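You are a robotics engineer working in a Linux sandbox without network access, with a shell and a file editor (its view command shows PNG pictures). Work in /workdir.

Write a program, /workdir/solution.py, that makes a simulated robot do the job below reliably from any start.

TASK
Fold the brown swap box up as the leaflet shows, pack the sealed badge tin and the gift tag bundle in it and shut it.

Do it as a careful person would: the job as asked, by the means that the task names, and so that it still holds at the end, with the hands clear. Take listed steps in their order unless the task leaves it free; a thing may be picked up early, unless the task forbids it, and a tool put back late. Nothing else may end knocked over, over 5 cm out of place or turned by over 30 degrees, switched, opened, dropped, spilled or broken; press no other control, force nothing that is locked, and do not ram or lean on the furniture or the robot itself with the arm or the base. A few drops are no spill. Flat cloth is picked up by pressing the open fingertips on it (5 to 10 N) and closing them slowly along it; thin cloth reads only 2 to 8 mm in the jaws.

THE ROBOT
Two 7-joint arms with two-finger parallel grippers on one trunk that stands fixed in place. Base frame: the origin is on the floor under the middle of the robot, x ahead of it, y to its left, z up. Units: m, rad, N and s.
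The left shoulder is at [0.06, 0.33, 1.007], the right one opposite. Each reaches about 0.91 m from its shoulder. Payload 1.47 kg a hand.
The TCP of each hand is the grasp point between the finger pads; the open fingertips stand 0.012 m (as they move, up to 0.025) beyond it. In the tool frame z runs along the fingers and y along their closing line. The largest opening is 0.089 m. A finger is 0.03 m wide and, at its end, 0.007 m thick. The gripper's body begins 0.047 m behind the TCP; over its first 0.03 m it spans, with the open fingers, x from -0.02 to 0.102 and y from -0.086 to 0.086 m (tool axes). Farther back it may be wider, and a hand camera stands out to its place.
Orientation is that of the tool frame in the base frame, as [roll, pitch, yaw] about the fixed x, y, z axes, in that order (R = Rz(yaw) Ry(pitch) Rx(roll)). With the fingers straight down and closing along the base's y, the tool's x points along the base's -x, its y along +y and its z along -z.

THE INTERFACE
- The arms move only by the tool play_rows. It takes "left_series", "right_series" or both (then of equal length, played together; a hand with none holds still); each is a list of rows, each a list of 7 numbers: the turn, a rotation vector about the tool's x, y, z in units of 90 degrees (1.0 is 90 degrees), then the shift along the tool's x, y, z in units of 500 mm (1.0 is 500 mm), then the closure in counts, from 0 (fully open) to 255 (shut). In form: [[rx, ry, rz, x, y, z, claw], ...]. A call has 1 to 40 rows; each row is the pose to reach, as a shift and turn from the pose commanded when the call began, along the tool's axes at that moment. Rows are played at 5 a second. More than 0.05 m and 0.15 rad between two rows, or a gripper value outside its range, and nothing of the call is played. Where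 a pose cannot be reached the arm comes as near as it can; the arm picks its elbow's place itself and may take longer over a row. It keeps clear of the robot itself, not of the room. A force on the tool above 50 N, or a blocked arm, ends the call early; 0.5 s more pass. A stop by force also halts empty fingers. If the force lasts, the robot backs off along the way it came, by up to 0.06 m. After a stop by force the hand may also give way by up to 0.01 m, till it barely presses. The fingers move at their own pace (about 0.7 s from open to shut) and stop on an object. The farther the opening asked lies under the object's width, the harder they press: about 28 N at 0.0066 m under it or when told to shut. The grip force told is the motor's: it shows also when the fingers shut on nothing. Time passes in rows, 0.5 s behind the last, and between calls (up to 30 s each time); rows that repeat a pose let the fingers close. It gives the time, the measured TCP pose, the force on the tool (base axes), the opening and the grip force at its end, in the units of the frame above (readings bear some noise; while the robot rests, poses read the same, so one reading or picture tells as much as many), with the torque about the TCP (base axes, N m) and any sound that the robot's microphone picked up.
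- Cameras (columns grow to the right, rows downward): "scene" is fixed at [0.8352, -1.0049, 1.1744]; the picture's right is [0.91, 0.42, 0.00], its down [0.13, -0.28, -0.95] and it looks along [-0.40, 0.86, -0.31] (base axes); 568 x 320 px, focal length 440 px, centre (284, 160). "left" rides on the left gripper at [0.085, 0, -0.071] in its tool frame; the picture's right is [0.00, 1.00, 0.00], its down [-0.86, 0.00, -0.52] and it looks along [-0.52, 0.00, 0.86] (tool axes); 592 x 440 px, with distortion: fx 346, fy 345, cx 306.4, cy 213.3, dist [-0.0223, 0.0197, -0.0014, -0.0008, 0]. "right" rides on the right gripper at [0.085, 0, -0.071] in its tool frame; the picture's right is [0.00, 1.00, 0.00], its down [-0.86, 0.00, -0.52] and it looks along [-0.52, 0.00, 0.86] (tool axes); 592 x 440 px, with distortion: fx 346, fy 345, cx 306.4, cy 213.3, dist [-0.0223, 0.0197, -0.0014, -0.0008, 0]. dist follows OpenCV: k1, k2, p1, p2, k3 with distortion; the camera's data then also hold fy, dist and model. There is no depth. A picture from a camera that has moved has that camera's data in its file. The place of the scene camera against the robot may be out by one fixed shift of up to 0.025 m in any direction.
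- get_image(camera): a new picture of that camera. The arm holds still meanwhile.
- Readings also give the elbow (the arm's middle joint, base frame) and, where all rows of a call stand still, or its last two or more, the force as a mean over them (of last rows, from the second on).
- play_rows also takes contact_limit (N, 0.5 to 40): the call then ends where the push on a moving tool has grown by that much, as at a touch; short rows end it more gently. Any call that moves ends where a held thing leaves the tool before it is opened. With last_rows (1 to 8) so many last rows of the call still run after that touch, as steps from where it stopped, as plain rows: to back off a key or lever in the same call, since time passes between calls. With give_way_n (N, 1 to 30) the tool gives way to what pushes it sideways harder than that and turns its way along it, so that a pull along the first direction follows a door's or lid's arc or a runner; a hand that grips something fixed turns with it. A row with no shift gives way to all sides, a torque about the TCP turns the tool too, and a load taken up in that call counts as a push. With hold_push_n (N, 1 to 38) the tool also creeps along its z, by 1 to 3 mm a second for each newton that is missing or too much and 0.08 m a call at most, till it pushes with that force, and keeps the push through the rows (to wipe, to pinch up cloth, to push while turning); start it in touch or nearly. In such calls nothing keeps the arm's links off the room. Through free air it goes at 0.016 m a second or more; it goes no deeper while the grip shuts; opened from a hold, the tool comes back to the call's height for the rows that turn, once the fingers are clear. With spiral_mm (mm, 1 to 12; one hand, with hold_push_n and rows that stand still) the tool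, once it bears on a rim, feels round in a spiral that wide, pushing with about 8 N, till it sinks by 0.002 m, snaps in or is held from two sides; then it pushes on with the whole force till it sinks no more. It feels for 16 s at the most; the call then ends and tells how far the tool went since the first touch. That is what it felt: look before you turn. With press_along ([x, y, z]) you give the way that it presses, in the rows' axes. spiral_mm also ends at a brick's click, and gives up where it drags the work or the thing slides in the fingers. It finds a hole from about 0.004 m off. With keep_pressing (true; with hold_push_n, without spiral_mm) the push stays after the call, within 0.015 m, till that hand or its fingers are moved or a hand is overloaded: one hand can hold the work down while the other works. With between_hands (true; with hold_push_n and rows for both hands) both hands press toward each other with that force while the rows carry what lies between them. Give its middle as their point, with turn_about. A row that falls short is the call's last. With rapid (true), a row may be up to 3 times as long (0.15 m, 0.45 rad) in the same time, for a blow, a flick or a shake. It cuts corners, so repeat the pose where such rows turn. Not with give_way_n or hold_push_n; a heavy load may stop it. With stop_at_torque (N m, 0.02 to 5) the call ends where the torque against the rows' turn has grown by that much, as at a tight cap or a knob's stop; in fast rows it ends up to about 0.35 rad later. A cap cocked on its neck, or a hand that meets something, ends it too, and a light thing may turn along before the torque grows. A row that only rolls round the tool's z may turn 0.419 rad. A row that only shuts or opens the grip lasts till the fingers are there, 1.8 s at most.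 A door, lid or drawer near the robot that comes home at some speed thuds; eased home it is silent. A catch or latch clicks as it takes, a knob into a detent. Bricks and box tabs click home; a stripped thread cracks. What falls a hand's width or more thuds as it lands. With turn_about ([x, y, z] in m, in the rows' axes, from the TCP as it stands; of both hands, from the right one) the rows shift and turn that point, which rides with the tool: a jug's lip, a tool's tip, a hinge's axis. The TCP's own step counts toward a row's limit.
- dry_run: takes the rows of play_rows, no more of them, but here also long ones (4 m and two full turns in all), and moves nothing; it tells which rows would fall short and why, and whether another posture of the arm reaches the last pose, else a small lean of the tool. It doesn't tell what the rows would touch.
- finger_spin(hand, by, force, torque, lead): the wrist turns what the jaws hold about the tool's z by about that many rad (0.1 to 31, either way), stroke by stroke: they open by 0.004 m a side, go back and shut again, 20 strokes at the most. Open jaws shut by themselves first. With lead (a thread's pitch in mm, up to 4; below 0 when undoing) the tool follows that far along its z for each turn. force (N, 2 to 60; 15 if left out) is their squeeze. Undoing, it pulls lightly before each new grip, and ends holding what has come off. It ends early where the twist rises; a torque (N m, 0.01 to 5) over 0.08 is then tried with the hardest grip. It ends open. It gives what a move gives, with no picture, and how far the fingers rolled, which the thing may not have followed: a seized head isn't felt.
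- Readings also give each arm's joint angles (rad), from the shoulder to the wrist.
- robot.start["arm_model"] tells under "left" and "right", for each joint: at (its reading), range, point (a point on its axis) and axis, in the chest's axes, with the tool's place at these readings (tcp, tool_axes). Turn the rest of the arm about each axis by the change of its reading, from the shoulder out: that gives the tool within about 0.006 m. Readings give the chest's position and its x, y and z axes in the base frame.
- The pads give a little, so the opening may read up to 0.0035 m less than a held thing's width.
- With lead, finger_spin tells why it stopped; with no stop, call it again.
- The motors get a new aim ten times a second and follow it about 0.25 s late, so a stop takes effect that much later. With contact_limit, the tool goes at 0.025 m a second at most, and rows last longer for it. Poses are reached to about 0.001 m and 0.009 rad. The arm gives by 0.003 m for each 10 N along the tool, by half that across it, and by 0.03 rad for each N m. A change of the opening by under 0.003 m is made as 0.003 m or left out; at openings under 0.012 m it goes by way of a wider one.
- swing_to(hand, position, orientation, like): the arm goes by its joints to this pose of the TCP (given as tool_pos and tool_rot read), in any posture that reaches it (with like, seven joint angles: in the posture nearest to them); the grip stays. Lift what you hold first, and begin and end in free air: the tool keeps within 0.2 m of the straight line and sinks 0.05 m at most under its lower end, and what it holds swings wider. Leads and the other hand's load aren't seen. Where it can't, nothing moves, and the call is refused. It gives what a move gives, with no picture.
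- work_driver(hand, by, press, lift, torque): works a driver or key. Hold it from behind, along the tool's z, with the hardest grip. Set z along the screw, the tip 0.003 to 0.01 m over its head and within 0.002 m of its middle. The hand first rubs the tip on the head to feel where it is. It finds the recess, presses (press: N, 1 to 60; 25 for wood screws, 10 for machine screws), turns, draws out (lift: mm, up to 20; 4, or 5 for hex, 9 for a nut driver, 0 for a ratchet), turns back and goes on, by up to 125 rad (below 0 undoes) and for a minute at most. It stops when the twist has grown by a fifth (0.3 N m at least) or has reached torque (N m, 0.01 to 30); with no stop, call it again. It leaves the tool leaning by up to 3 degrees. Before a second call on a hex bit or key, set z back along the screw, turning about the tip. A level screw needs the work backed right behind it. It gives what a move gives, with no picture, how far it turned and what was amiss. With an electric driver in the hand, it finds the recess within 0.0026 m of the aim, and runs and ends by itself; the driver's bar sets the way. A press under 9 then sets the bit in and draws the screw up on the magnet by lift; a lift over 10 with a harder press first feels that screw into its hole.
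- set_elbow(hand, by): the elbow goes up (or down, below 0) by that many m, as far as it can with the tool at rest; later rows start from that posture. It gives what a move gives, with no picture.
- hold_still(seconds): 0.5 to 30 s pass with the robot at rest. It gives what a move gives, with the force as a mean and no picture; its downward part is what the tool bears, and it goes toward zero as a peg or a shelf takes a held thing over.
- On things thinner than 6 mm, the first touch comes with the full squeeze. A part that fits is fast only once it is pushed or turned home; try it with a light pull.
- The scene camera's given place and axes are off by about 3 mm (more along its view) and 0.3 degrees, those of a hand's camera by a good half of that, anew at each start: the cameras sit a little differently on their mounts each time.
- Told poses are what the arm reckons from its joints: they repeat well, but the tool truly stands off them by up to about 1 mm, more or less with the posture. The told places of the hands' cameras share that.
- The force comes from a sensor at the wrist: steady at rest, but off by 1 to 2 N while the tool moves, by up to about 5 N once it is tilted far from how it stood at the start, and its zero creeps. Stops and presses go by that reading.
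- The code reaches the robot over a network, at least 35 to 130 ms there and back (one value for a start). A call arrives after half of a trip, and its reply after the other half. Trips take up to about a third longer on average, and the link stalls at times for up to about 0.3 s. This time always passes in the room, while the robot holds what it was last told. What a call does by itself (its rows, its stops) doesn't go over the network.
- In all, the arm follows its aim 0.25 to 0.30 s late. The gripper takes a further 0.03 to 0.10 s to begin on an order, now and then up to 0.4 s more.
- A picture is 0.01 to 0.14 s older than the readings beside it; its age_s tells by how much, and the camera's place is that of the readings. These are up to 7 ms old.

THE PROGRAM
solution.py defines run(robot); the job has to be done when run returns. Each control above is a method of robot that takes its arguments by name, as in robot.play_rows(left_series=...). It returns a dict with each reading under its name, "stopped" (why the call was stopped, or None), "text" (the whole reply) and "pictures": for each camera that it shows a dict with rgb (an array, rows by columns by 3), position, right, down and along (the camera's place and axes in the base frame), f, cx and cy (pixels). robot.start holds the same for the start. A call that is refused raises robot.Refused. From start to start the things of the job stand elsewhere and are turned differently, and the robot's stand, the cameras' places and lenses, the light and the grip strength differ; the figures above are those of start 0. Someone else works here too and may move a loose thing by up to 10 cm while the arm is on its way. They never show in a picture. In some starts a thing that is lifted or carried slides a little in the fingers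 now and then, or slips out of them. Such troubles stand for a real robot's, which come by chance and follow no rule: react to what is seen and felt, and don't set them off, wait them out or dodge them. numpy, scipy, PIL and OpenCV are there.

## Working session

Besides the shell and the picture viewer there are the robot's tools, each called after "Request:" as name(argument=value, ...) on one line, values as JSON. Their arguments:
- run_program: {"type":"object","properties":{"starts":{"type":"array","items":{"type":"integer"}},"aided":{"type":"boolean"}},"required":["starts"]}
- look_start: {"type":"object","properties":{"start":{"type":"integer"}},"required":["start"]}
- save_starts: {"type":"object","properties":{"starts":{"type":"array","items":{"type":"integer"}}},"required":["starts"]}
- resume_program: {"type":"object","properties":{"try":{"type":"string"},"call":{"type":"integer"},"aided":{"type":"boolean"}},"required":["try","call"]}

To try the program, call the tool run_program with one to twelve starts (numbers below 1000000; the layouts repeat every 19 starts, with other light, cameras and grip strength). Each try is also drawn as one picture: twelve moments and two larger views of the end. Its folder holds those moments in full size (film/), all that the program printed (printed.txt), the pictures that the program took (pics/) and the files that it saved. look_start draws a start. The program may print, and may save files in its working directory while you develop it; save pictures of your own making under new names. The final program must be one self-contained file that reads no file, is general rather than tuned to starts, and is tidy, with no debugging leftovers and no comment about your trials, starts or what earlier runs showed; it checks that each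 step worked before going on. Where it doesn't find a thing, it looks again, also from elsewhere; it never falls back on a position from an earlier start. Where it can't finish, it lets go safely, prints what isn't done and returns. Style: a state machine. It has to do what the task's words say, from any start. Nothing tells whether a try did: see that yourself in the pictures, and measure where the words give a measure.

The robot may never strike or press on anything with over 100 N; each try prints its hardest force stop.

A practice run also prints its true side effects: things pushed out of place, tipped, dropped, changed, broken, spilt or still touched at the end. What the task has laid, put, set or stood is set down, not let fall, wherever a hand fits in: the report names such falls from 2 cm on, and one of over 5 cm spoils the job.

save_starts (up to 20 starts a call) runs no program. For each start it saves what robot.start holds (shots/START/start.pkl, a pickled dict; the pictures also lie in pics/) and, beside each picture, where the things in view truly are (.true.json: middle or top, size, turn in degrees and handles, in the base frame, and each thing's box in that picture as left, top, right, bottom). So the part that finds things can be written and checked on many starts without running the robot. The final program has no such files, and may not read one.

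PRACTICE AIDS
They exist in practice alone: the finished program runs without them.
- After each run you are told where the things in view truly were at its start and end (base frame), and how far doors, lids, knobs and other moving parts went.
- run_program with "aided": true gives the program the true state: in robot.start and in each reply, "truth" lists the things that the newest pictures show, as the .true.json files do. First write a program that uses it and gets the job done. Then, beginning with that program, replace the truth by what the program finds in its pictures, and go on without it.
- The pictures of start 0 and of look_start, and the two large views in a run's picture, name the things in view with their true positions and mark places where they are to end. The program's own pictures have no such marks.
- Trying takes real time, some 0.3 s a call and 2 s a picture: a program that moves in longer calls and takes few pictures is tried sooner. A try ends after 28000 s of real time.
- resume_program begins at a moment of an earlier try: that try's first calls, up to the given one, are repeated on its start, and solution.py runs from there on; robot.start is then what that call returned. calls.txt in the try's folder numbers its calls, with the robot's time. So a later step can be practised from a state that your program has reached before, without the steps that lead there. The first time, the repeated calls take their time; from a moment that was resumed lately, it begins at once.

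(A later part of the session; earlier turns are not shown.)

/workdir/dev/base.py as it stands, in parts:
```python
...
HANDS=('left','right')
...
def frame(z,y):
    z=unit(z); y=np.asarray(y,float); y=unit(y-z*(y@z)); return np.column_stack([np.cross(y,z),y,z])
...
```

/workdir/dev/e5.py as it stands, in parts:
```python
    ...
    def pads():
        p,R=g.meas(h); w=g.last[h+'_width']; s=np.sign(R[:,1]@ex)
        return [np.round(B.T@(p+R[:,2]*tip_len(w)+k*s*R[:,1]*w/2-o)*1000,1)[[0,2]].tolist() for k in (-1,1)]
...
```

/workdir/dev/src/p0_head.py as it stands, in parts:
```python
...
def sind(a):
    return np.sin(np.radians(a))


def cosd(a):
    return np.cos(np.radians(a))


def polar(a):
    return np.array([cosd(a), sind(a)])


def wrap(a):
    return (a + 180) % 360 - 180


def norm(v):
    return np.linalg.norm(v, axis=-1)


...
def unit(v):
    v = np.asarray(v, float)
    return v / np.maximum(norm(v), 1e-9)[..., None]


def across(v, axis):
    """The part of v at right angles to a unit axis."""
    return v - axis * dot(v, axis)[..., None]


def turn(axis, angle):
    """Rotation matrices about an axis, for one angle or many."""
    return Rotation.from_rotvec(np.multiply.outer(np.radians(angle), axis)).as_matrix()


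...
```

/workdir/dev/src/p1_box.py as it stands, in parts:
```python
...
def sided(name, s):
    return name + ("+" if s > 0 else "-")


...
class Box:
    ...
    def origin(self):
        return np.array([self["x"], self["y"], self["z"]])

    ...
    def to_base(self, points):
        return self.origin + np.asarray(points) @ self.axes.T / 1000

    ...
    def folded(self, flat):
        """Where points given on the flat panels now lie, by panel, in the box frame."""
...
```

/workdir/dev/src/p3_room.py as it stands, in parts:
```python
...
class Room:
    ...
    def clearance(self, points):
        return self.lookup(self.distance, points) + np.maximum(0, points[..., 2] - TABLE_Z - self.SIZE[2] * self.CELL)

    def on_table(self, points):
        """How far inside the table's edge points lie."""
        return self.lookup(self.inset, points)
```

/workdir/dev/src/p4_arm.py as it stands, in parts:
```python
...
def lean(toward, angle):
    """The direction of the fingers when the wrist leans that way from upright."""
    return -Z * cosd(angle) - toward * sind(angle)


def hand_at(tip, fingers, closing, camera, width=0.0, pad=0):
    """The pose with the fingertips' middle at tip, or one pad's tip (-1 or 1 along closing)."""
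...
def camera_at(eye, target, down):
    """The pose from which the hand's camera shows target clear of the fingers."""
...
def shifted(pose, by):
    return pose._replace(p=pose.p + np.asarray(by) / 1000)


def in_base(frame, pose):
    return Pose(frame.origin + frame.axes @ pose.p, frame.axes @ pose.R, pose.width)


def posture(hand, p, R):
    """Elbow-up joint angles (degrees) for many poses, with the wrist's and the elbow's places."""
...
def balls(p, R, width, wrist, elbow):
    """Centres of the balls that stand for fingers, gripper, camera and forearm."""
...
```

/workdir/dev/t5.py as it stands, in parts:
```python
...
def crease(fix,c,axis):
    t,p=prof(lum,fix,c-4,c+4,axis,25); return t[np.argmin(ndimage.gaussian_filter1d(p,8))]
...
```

```bash
cd /workdir/dev; cat > src/p5_plan.py <<'E'


# ---------------------------------------------------------------- choosing how and where to work

class Way:
    """One way for one hand to do a piece of work, as named legs of poses.

    A plan is a Way, a list of plans of which one is to be chosen, or a tuple of plans that are all needed.
    """

    def __init__(self, hand, legs, bias=0.0, **facts):
        self.hand, self.legs, self.bias = hand, legs, bias
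        self.__dict__.update(facts)
        poses = [pose for leg in legs.values() for pose in leg]
        keys = [poses[i] for i in np.unique(np.linspace(0, len(poses) - 1, 14).round().astype(int))]
        self.p, self.R, self.width = (np.array(values) for values in zip(*keys))


def excess(value, limit, scale):
    return (np.maximum(value - limit, 0) / scale) ** 2


class Planner:
    """Rates plans by how hard they are on the arm and how near they come to anything. Below 5 is at ease."""

    def __init__(self, room):
        self.room = room

    def cost(self, plan, origins, axes, obstacles=None):
        """The cost of a plan in each of many frames. obstacles are further balls, as centres and radii."""
        if not isinstance(plan, Way):
            costs = [self.cost(part, origins, axes, obstacles) for part in plan]
            return np.min(costs, 0) if isinstance(plan, list) else np.sum(costs, 0)
        p = origins[:, None] + plan.p @ np.swapaxes(axes, 1, 2)
        R = axes[:, None] @ plan.R
        joints, wrist, elbow = posture(plan.hand, p, R)
        span = norm(wrist - SHOULDER[plan.hand])
        rolls = np.abs(np.unwrap(joints[..., 4::2], period=360, axis=1))
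        centres = balls(p, R, plan.width, wrist, elbow)
        terms = [excess(span, 0.62, 0.01) + excess(span, 0.643, 0.001), excess(joints[..., 3], 165, 5),
                 excess(-joints[..., 5], -22, 7) + excess(joints[..., 5], 160, 7),
                 excess(rolls, 155, 7) + excess(rolls, 172, 2),
                 excess(BALL_RADII + TABLE_Z - centres[..., 2], -0.008, 0.004)[..., FINGER_BALLS:],
                 excess(BALL_RADII + 0.2 - centres[..., 0], 0, 0.01) * (centres[..., 2] < 0.9)]
        if self.room:
            terms.append(excess(np.minimum(BALL_RADII - self.room.clearance(centres), 0.03), -0.015, 0.007))
        if obstacles is not None:
            gap = (norm(centres[..., None, :] - obstacles[0]) - obstacles[1]).min(-1) - BALL_RADII
            terms.append(excess(-gap, -0.01, 0.005))
        return plan.bias + sum(term.reshape(len(origins), -1).max(1) for term in terms)

    def choose(self, plan, frame, obstacles=None):
        """The cost of a plan in one frame, and the plan with its choices made."""
        if isinstance(plan, Way):
            return self.cost(plan, frame.origin[None], frame.axes[None], obstacles)[0], plan
        parts = [self.choose(part, frame, obstacles) for part in plan]
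        if isinstance(plan, list):
            return min(parts, key=lambda part: part[0])
        return sum(part[0] for part in parts), tuple(part[1] for part in parts)

    def standing_cost(self, box, origins, axes, support):
        """The cost of the box itself standing in each frame, with these points of it over the table."""
        def placed(points):
            return origins[:, None] + points / 1000 @ np.swapaxes(axes, 1, 2)

        outline = np.vstack(box.folded(EDGE_POINTS))[::7]
        outline[:, 2] = np.maximum(outline[:, 2], 20)
        return (excess(-self.room.clearance(placed(outline)).min(1), -0.022, 0.006)
                + excess(-self.room.on_table(placed(support)).min(1), -0.015, 0.005))

    def place(self, box, plans, support, things, heading):
        """Where the box should lie for the first of these plans, and if it can for the rest."""
        grid = np.mgrid[0.3:0.72:0.015, -0.5:0.25:0.015, heading - 56:heading + 57:7].reshape(3, -1).T
        places = np.vstack([[box["x"], box["y"], box["yaw"]], grid])
        origins, axes = np.c_[places[:, :2], np.full(len(places), box["z"])], turn(Z, places[:, 2])
        twist = wrap(places[:, 2] - box["yaw"])
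        total = 15 * norm(origins - box.origin) + np.abs(twist) / 25 + MOVE_COST
        total[0] = excess(abs(wrap(box["yaw"] - heading)), 56, 4)
        total += self.standing_cost(box, origins, axes, support)
        alive = np.arange(len(places))
        for k, plan in enumerate(plans):
            alive = alive[np.argsort(total[alive] - 1e6 * (alive == 0))[:max(2500 // (1 + 2 * k), 300)]]
            total[alive] += (1 if k == 0 else 0.35) * self.cost(plan, origins[alive], axes[alive])
        alive = alive[np.argsort(total[alive])[:150]]
        outline = np.vstack(box.folded(EDGE_POINTS))[::7]
        outline[:, 2] = np.maximum(outline[:, 2], 20)
        start = min(self.room.clearance(box.to_base(outline)).min(), 0.012)
        for i in alive[alive > 0]:
            swept = np.vstack([b.to_base(outline) for b in between(box, box.but(dict(zip(PLACE, places[i]))))])
            total[i] += excess(-self.room.clearance(swept).min(), -start, 0.004)
            total[i] += sum(1.5 * in_the_way(thing, swept) for thing in things)
        best = alive[np.argmin(total[alive])]
        return box.but(dict(zip(PLACE, places[best]))) if best else None


PLACE = ("x", "y", "yaw")
MOVE_COST = 2.5


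def between(a, b, count=8):
    """The box on its way from one place to another."""
    change = {"x": b["x"] - a["x"], "y": b["y"] - a["y"], "yaw": wrap(b["yaw"] - a["yaw"])}
    return [a.but({k: a[k] + t * change[k] for k in PLACE}) for t in np.linspace(0, 1, count + 1)]


def thing_balls(thing):
    spec = KINDS[thing.kind]
    half = np.r_[polar(thing.yaw + 90), 0] * (spec.length - spec.width) / 2000
    return thing.centre + np.outer([-1, 1], half), np.full(2, spec.width / 2000 + 0.004)


def in_the_way(thing, points, margin=0.03):
    centres, radii = thing_balls(thing)
    return (norm((points[:, None] - centres)[..., :2]) - radii).min() < margin
E
cat > src/p6_moves.py <<'E'


# ---------------------------------------------------------------- the folding moves, in the box frame

SIDES = (-1, 1)
FRONT, BACK = -1, 1
HALF, WALL, RIM_Y, RIM_Z, LID_LENGTH = 76.5, 43.1, -73, 46.5, 143


def flank(hinge, outward, camera):
    """Poses in the upright plane across a crease: q is (outward, up) from the crease; pad -1 is the outer one."""
    def at(q, tilt, width=0, pad=0):
        return hand_at(hinge + outward * q[0] + Z * q[1], lean(outward, tilt), -outward, camera, width, pad)
    return at


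def card_point(start, angle, along):
    """The point on a panel's outer face, in the plane across its crease."""
    return start + along * polar(angle) + THICK / 2 * polar(angle - 90)


CREASE = np.array([0, THICK / 2])


def rim_end(front, rim):
    return CREASE + WALL * polar(front) + 6.9 * polar(front + rim)


def hold_plan(hand, end, y=35, tilt=42):
    """Pin the floor down with shut fingers, leaning away toward one end."""
    return [Way(hand, {name: [hand_at((0, end * y, z), lean(end * Y, tilt), Y, s * X)]
                       for name, z in (("over", 12), ("down", -2))}) for s in SIDES]


def edge_legs(at, length):
    """Set the outer pad down beside a panel's edge, to lift the edge by friction."""
    return {name: [at(q, 4.5, 60, -1)] for name, q in
            (("beside", (length + 8, 8)), ("touch", (length + 8, -5)), ("lifted", length * polar(50)))}


def side_way(hand, s, end, ramp):
    """Lift a side's edge, then get a finger under it and sweep it well past upright."""
    at, length = flank(s * HALF * X + end * 15 * Y, s * X, end * Y), 43.5

    def under(angle):
        tilt, overlap = np.interp(angle, [45, 90], [ramp, 3]), np.interp(angle, [12, 30, 60], [5, 7, 9])
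        q = (card_point(CREASE, angle, length) - overlap * polar(90 - tilt) if angle + tilt < 90
             else card_point(CREASE, angle, length - overlap))
        return at((q[0], max(q[1], 3 + 6 * sind(tilt))), tilt, 60, -1)

    return Way(hand, {**edge_legs(at, length),
                      "enter": [shifted(under(12), s * 8 * X + up * Z) for up in (20, 0)] + [under(12)],
                      "sweep": [under(a) for a in (*np.linspace(17, 138, 24), 148, 158, 158)],
                      "return": [under(a) for a in range(135, 60, -10)] + [shifted(under(65), s * 5 * X + 30 * Z)]},
               bias=(25 - ramp) / 10, outward=s * X, length=length)


def side_plan(hands, box, s):
    return [(hold_plan(hands[-end], -end), [side_way(hands[end], s, end, ramp) for ramp in (25, 15)])
            for end in (FRONT, BACK)]


def ear_way(hand, s, end, side, fingers, bias):
    """Sweep an ear inward with shut fingers."""
    up, inward = s * X * cosd(side) + Z * sind(side), Z * cosd(side) - s * X * sind(side)
    root = np.array([s * HALF, end * 73.2, THICK / 2]) + 34 * up
    radius, top = (32, 155) if end == FRONT else (29, 160)
    R = hand_at(root, fingers, X, end * Y).R

    def at(angle):
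        away = unit((end * Y * sind(angle) - inward * cosd(angle)) * [1, 1, 0])
        offset = THICK / 2 + 16 * abs(away @ R[:, 0]) + 12.5 * abs(away @ R[:, 1])
        touch = root + radius * (end * Y * cosd(angle) + inward * sind(angle))
        return hand_at(touch + away * offset + fingers * 14, fingers, X, end * Y)

    return Way(hand, {"enter": [shifted(at(-20), 40 * Z), at(-20)],
                      "sweep": [at(a) for a in (*np.linspace(-13, top, 24), 120, 100, 80, 65)],
                      "leave": [shifted(at(65), 50 * Z)]}, bias)


def ear_plan(hand, box, s, end):
    side = box[sided("side", s)] if box[sided("side", s)] > 45 else 68
    leans = [(-Z, 0), (lean(end * Y, 12), 1), (lean(X, 10), 1), (lean(-X, 10), 1)]
    return [ear_way(hand, s, end, side, fingers, bias) for fingers, bias in leans]


def ears_plan(hands, box, end):
    return (hold_plan(hands[-end], -end, 25, 36), *(ear_plan(hands[end], box, s, end) for s in SIDES))


def front_way(hand, camera):
    """Lift the inner wall's edge, take hold of it and swing the front wall up by it."""
    at = flank(-HALF * Y, -Y, camera)

    def grip(front, roll, width=0):
        start = rim_end(front, np.interp(roll, [0, 60, 150], [0, 10, 12]))
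        q = card_point(start, front + roll, 19)
        return at(q, 90 - front - roll, max(width, 3), -1)._replace(width=width)

    opened = grip(50, 30)._replace(width=50)
    return Way(hand, {**edge_legs(flank(-121 * Y, -Y, camera), 45),
                      "enter": [at(q, tilt, 30, -1) for q, tilt in
                                (((100, 26), 30), ((100, 6), 30), ((80, 6), 30), ((72, 12), 28))] + [grip(5, 58, 30)],
                      "grip": [grip(5, 58, w) for w in (20, 10, 0)],
                      "swing": [grip(a, np.interp(a, [5, 45, 92], [58, 50, 15])) for a in np.linspace(10, 92, 9)]
                      + [grip(80, 20), grip(65, 25), grip(50, 30)],
                      "leave": [opened, shifted(opened, -50 * opened.R[:, 2])]}, outward=-Y, length=45)


def front_plan(hands, box):
    return hold_plan(hands[BACK], BACK, 30, 35), [front_way(hands[FRONT], s * X) for s in SIDES]


def upright_way(hand):
    """Press both back ears down, which holds the sides upright."""
    poses = [hand_at((0, 80, z), -Z, X, Y, width) for z, width in ((58, 85), (48, 85), (44, 80), (40, 72), (36, 66))]
    return Way(hand, {"over": poses[:1], "down": poses[1:]})


def rim_way(hand, camera):
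    """Push the front wall upright and bend its rim over the ears."""
    plane = flank(-HALF * Y, -Y, camera)

    def at(front, rim, angle, tilt, beyond=0):
        q = card_point(rim_end(front, rim), angle, 9)
        return plane(q - 6 * polar(180 - tilt) + beyond * polar(270 - tilt), tilt)

    return Way(hand, {
        "enter": [shifted(at(25, 0, 55, 50), 50 * Z - 20 * Y), at(25, 0, 55, 50)],
        "raise": [at(*a) for a in ((45, 0, 75, 50), (60, 0, 92, 48), (75, 2, 110, 45), (90, 4, 128, 40))],
        "bend": [at(*a) for a in ((92, 8, 150, 30, 1), (92, 20, 155, 25, 3), (92, 40, 160, 20, 4),
                                  (92, 60, 170, 10, 4), (92, 80, 180, 0, 4), *[(92, 90, 180, 0, 6)] * 3)],
        "leave": [at(*a) for a in ((90, 50, 160, 20, -2), (80, 40, 140, 30, -4), (60, 35, 120, 35, -6),
                                   (40, 35, 100, 40, -15))]})


def roll_way(hand, s):
    """Roll the inner wall over with the inner finger, until the two walls lie between the pads."""
    plane = flank(-HALF * Y + s * 46 * X, -Y, s * X)

    def at(front, angle):
        q = card_point(rim_end(front, np.interp(angle - front, [40, 70, 90, 130], [24, 45, 55, 62])), angle, 27)
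        if angle < 165:
            return plane(q - 6 * np.clip((135 - angle) / 15, 0, 1) * polar(135), 45, 42, 1)
        gap = np.array([2, np.interp(angle, [175, 220], [31, 29])]) - q
        return plane(q, np.degrees(np.arctan2(-gap[1], gap[0])), norm(gap), 1)

    return Way(hand, {
        "enter": [shifted(at(35, 80), 40 * Z), at(35, 80)],
        "roll": [at(*a) for a in ((55, 105), (72, 125), (88, 145), (91, 160), (91, 175), (91, 190), (91, 205), (91, 220))],
        "pinch": [plane((1.5, z), 0, width, -1) for width, z in ((20, 25), (13.5, 22), (10.2, 21))]})


def tab_way(hand, s):
    """Press the rim down beside the other hand, so that the tabs enter their slots."""
    def at(y, z):
        return hand_at((s * 52, y, z + 7.5), lean(s * X, 30), Y, s * X)
    return Way(hand, {"enter": [at(0, 90), at(RIM_Y, 70), at(RIM_Y, 52)], "down": [at(RIM_Y, 44)]})


def seat_plan(hand):
    return [Way(hand, {"over": [hand_at((0, RIM_Y, 56), -Z, X, end * Y)],
                       "down": [hand_at((0, RIM_Y, 42), -Z, X, end * Y)]}) for end in (FRONT, BACK)]


def lock_plan(hands, box):
    return (upright_way(hands[BACK]),
            [(rim_way(hands[FRONT], s * X), roll_way(hands[FRONT], s), tab_way(hands[BACK], -s)) for s in SIDES],
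            seat_plan(hands[FRONT]))


def wall_grip_plan(hand):
    """Hold the box by its double front wall."""
    def way(camera):
        poses = [hand_at((0, RIM_Y, z), -Z, Y, camera, width) for z, width in ((60, 40), (16, 40), (14, 9))]
        return Way(hand, {"enter": poses[:2], "grip": poses[2:]})
    return [way(s * X) for s in SIDES]


def lid_frame(back, lid=0):
    """The middle of the lid's hinge, the direction along the lid, and its inward normal."""
    return (np.r_[0, CREASE + WALL * polar(back)] + HALF * Y, np.r_[0, polar(back + lid)],
            np.r_[0, polar(back + lid + 90)])


def back_way(hand, s):
    """With the box tipped forward, get a finger under a wing and swing the back wall up."""
    def at(x, back, behind):
        _, along, inward = lid_frame(back)
        return hand_at([s * x, HALF, THICK / 2] + along * 100 - inward * behind, lean(s * X, 45), Y, Z)

    return Way(hand, {"enter": [at(135, 18, 12), at(92, 18, 16)],
                      "take": [at(92, a, 16) for a in (19, 21, 23, 25)],
                      "swing": [at(92, a, np.interp(a, [30, 90], [16, 8])) for a in (*range(30, 101, 5), 100, 100)],
                      "leave": [at(92, a, 16) for a in (85, 70, 55, 40, 30)] + [at(140, 30, 16)]})


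def back_plan(hands, box):
    return wall_grip_plan(hands[FRONT]), [back_way(hands[BACK], s) for s in SIDES]


def lid_at_rest(box):
    return (box["back"], box["lid"]) if box["back"] > 15 else (38, 8)


def twist_way(hand, s, rest, camera):
    """Grip a wing along its crease and twist it past upright."""
    def at(back, angle, width=0, u=108, tool=None):
        hinge, along, inward = lid_frame(back)
        _, axis, normal = lid_frame(back if tool is None else tool)
        tip = hinge + s * 72 * X + along * u + 30 * (s * X * cosd(angle) + inward * sind(angle))
        return hand_at(tip, -axis, normal * cosd(angle) - s * X * sind(angle),
                       camera * (s * X * cosd(angle) + normal * sind(angle)), width)

    return Way(hand, {"enter": [at(rest, 0, 80, 170, 60), at(rest, 0, 80, 108, 60)],
                      "grip": [at(55, 0, 40, 108, 63), at(68, 0, 12), at(68, 0)],
                      "twist": [at(68, a) for a in (*np.linspace(10, 118, 11), 118, 90, 75, 60)] + [at(55, 58), at(rest, 58)],
                      "leave": [at(rest, 58, 30), at(rest, 58, 30, 200)]})


def squeeze_way(hand, s, rest, camera):
    """Pinch a wing flat onto the lid between the fingertips' corners."""
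    def at(back, lid, behind, angle, gap=0, out=0):
        hinge, along, inward = lid_frame(back, lid)
        root = hinge + s * 72 * X + along * 100
        rear = root - s * X * behind - inward * THICK / 2
        q = card_point(np.zeros(2), angle, 28) + gap * polar(angle - 90)
        fore = root + s * X * q[0] + inward * q[1]
        closing = unit(fore - rear)
        fingers = unit(across(-along * cosd(20) - s * X * sind(20), closing))
        aside = s * np.cross(fingers, closing)
        aside *= np.sign(aside @ (s * X))
        return hand_at((rear + fore) / 2 + 16 * aside - fingers * out, fingers, closing, camera * aside, norm(fore - rear))

    low = rest[0] - 8, rest[1] - 4
    return Way(hand, {
        "enter": [at(*low, 12, 55, 14, 75), at(*low, 12, 55, 14), at(48, 10, 12, 55, 14)],
        "fold": [at(48, 10, *a) for a in ((14, 58), (20, 75), (27, 95), (28, 115), (28, 135), (28, 155), (28, 170))],
        "grip": [at(48, 10, 28, 179)._replace(width=0)],
        "leave": [at(48, 10, 28, a, 2) for a in (165, 140, 115, 90)]
        + [at(48, 10, 28, 80, 8), at(*low, 28, 80, 10), at(*low, 28, 80, 10, 80)]})


def wing_plan(hands, box, s):
    back, lid = lid_at_rest(box)
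    return (wall_grip_plan(hands[FRONT]), [twist_way(hands[BACK], s, back + 0.7 * lid, c) for c in SIDES],
            [squeeze_way(hands[BACK], s, (back, lid), c) for c in SIDES])


def flap_way(hand, rest, camera):
    """Grip the flap and bend it only so far that it stays springy: its spring is what holds the lid shut."""
    def at(t, angle, width=0, out=0):
        hinge, along, inward = lid_frame(*(np.array(rest) * (1 - t) + np.array([25, 0]) * t))
        flap = along * cosd(angle) + inward * sind(angle)
        return hand_at(hinge + along * LID_LENGTH + flap * (15 + out), -flap, np.cross(X, flap), camera, width)

    return Way(hand, {"enter": [at(0, 0, 80, 50), at(0, 0, 80)], "grip": [at(0, 0)],
                      "twist": [at(t, 100 * t) for t in np.linspace(0.1, 1, 10)]
                      + [at(t, 50 + 50 * t) for t in np.linspace(1, 0, 6)],
                      "leave": [at(0, 50, 30), at(0, 50, 30, 40)]})


def flap_plan(hands, box):
    return wall_grip_plan(hands[FRONT]), [flap_way(hands[BACK], lid_at_rest(box), s * X) for s in SIDES]


def rim_hold_plan(hand):
    """Steady the box by its rim, leaning clear of the closing lid."""
    fingers = lean(-Y, 45)
    tip = np.array([0, RIM_Y, RIM_Z]) + 6 * np.cross(X, fingers)
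    return [Way(hand, {name: [hand_at(tip + Z * up, fingers, Y, s * X)] for name, up in (("over", 8), ("down", -5))})
            for s in SIDES]


def lid_way(hand, rest, camera):
    """Bring the lid over with shut fingers from behind."""
    def at(back, lid, u, tilt, gap=0):
        hinge, along, inward = lid_frame(back, lid)
        fingers = lean(Y, tilt)
        closing = np.cross(fingers, X)
        corner = 6 * closing * np.clip(closing @ inward / 0.25, -1, 1)
        return hand_at(hinge + along * u - inward * (THICK / 2 + gap) - corner, fingers, closing, camera)

    back, lid = rest
    return Way(hand, {
        "enter": [at(back - 12, lid, 135, 58, 14)],
        "raise": [at(*a) for a in ((back - 12, lid, 135, 58), (back, lid + 1, 128, 55), (55, 14, 120, 55),
                                   (74, 16, 105, 55), (85, 20, 80, 55), (90, 30, 55, 52))],
        "lower": [at(90, a, 50, tilt) for a, tilt in ((45, 48), (58, 44), (68, 40), (68, 40))],
        "tuck": [at(90, a, 50, 38) for a in (73, 77, 81, 85, 85)],
        "shut": [at(90, a, 50, 35) for a in (90, 93, 96, 96)],
        "leave": [at(90, 90, 50, 35, gap) for gap in (8, 60)]})


def blade_way(hand):
    """Push the flap back behind the front wall with the side of the shut fingers."""
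    fingers = lean(-Y, 10)

    def at(y, z):
        return hand_at(np.array([0, y, z]) - 16 * np.cross(X, fingers), fingers, X, -Y)

    return Way(hand, {"enter": [at(-110, 62)],
                      "push": [at(*a) for a in ((-88, 61), (-80, 57), (-72, 55), (-66, 54), (-61, 54), (-61, 54))],
                      "leave": [at(-100, 60)]})


def shut_plan(hands, box):
    return (rim_hold_plan(hands[FRONT]), [lid_way(hands[BACK], lid_at_rest(box), s * X) for s in SIDES],
            blade_way(hands[FRONT]))


def drag_ways(box, goal, places):
    """Slide the blank along under the tips of the open fingers. These poses are in the base frame."""
    ways = []
    for hand, y, angle in itertools.product(HANDS, places, range(0, 360, 45)):
        pose = hand_at((0, y, THICK), -Z, np.r_[polar(angle), 0], np.r_[polar(angle + 90), 0], 70)
        path = [in_base(b, pose) for b in between(box, goal)]
        ways.append(Way(hand, {"over": [shifted(path[0], 10 * Z)], "down": [shifted(path[0], -5 * Z)], "slide": path},
                        bias=abs(y - 30) / 100))
    return ways


def view_ways(hand, target, azimuth, distance=360, tilt=28):
    """Poses that look at a point from about this direction."""
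    ways = []
    for aside, flatter, roll in itertools.product((0, -20, 20, -45, 45), (0, -13), (0, -45, 45, -90, 90)):
        toward = np.r_[polar(azimuth + aside), 0]
        eye = target + distance * (toward * sind(tilt + flatter) + Z * cosd(tilt + flatter))
        ways.append(Way(hand, {"view": [camera_at(eye, target, turn(Z, roll) @ toward)]},
                        bias=(aside / 25) ** 2 + abs(flatter) / 10 + abs(roll) / 90))
    return ways
E
python3 - <<'E'
import numpy as np
exec(open('/workdir/dev/off.py').read())
# check the port against the experiment's formulas
z=lean(-Y,45); print(np.cross(X,z), np.cross(X,lean(-Y,10)), np.cross(lean(Y,40),X))
print(lid_frame(38,8))
E
```

```text
[-0.          0.70710678  0.70710678] [-0.          0.98480775  0.17364818] [ 0.         -0.76604444  0.64278761]
(array([  0.        , 110.46326348,  28.03500959]), array([0.        , 0.69465837, 0.7193398 ]), array([ 0.        , -0.7193398 ,  0.69465837]))
```

```bash
cd /workdir/dev; ls -la . src
```

```text
.:
total 284
drwxr-xr-x 3 agent agent  4096 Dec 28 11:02 .
drwxr-xr-x 7 agent agent  4096 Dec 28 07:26 ..
-rw-r--r-- 1 agent agent  5372 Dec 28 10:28 base.py
-rw-r--r-- 1 agent agent   796 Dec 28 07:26 e1.py
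-rw-r--r-- 1 agent agent   619 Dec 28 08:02 e10.py
-rw-r--r-- 1 agent agent   399 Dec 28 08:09 e11.py
-rw-r--r-- 1 agent agent   192 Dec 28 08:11 e12.py
-rw-r--r-- 1 agent agent  1184 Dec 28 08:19 e13.py
-rw-r--r-- 1 agent agent  1346 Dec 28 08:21 e14.py
-rw-r--r-- 1 agent agent  1267 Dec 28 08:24 e15.py
-rw-r--r-- 1 agent agent  1049 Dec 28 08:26 e16.py
-rw-r--r-- 1 agent agent   524 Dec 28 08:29 e17.py
-rw-r--r-- 1 agent agent   941 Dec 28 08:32 e18.py
-rw-r--r-- 1 agent agent   160 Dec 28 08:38 e19.py
-rw-r--r-- 1 agent agent  1288 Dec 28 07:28 e2.py
-rw-r--r-- 1 agent agent   164 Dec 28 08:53 e20.py
-rw-r--r-- 1 agent agent  1596 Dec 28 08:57 e21.py
-rw-r--r-- 1 agent agent   698 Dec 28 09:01 e22.py
-rw-r--r-- 1 agent agent   297 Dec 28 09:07 e23.py
-rw-r--r-- 1 agent agent   268 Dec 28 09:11 e24.py
-rw-r--r-- 1 agent agent   207 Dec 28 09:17 e25.py
-rw-r--r-- 1 agent agent   719 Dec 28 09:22 e26.py
-rw-r--r-- 1 agent agent  1303 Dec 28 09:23 e27.py
-rw-r--r-- 1 agent agent  1519 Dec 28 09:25 e28.py
-rw-r--r-- 1 agent agent   673 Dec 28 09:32 e29.py
-rw-r--r-- 1 agent agent  1558 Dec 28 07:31 e3.py
-rw-r--r-- 1 agent agent   429 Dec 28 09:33 e30.py
-rw-r--r-- 1 agent agent   251 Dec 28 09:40 e31.py
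-rw-r--r-- 1 agent agent   808 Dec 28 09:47 e32.py
-rw-r--r-- 1 agent agent  1435 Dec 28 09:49 e33.py
-rw-r--r-- 1 agent agent  2045 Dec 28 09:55 e34.py
-rw-r--r-- 1 agent agent   796 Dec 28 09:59 e35.py
-rw-r--r-- 1 agent agent  1737 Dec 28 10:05 e36.py
-rw-r--r-- 1 agent agent  1369 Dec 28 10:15 e37.py
-rw-r--r-- 1 agent agent  1034 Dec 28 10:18 e38.py
-rw-r--r-- 1 agent agent  1048 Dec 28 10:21 e39.py
-rw-r--r-- 1 agent agent  1782 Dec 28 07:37 e4.py
-rw-r--r-- 1 agent agent  1592 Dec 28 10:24 e40.py
-rw-r--r-- 1 agent agent   318 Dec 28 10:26 e41.py
-rw-r--r-- 1 agent agent   810 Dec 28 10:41 e42.py
-rw-r--r-- 1 agent agent  1629 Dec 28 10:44 e43.py
-rw-r--r-- 1 agent agent   945 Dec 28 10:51 e44.py
-rw-r--r-- 1 agent agent  2064 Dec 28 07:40 e5.py
-rw-r--r-- 1 agent agent  1711 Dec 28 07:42 e6.py
-rw-r--r-- 1 agent agent  1372 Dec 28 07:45 e7.py
-rw-r--r-- 1 agent agent   743 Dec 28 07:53 e8.py
-rw-r--r-- 1 agent agent  1009 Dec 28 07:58 e9.py
-rw-r--r-- 1 agent agent  2446 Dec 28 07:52 kin.py
-rw-r--r-- 1 agent agent  2676 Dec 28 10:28 lab.py
-rw-r--r-- 1 agent agent   471 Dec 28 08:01 lay.py
-rwxr-xr-x 1 agent agent    83 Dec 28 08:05 mk.sh
-rw-r--r-- 1 agent agent  2963 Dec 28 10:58 off.py
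-rw-r--r-- 1 agent agent  1659 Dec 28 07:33 show.py
-rw-r--r-- 1 agent agent 16943 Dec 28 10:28 sk.py
drwxr-xr-x 2 agent agent  4096 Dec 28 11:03 src
-rw-r--r-- 1 agent agent   856 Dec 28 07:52 t1.py
-rw-r--r-- 1 agent agent  1066 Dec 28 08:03 t2.py
-rw-r--r-- 1 agent agent  1309 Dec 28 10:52 t3.py
-rw-r--r-- 1 agent agent   979 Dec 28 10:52 t4.py
-rw-r--r-- 1 agent agent  2614 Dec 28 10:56 t5.py
-rw-r--r-- 1 agent agent   758 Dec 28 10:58 t6.py
-rw-r--r-- 1 agent agent   396 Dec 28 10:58 t7.py
-rw-r--r-- 1 agent agent   969 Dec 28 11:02 t8.py
-rw-r--r-- 1 agent agent   953 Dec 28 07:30 vis.py

src:
total 76
drwxr-xr-x 2 agent agent  4096 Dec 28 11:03 .
drwxr-xr-x 3 agent agent  4096 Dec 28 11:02 ..
-rw-r--r-- 1 agent agent  1389 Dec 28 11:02 p0_head.py
-rw-r--r-- 1 agent agent  4274 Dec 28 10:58 p1_box.py
-rw-r--r-- 1 agent agent  9453 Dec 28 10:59 p2_vision.py
-rw-r--r-- 1 agent agent  5182 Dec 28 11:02 p3_room.py
-rw-r--r-- 1 agent agent  8717 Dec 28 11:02 p4_arm.py
-rw-r--r-- 1 agent agent  5936 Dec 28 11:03 p5_plan.py
-rw-r--r-- 1 agent agent 15752 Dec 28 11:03 p6_moves.py
```

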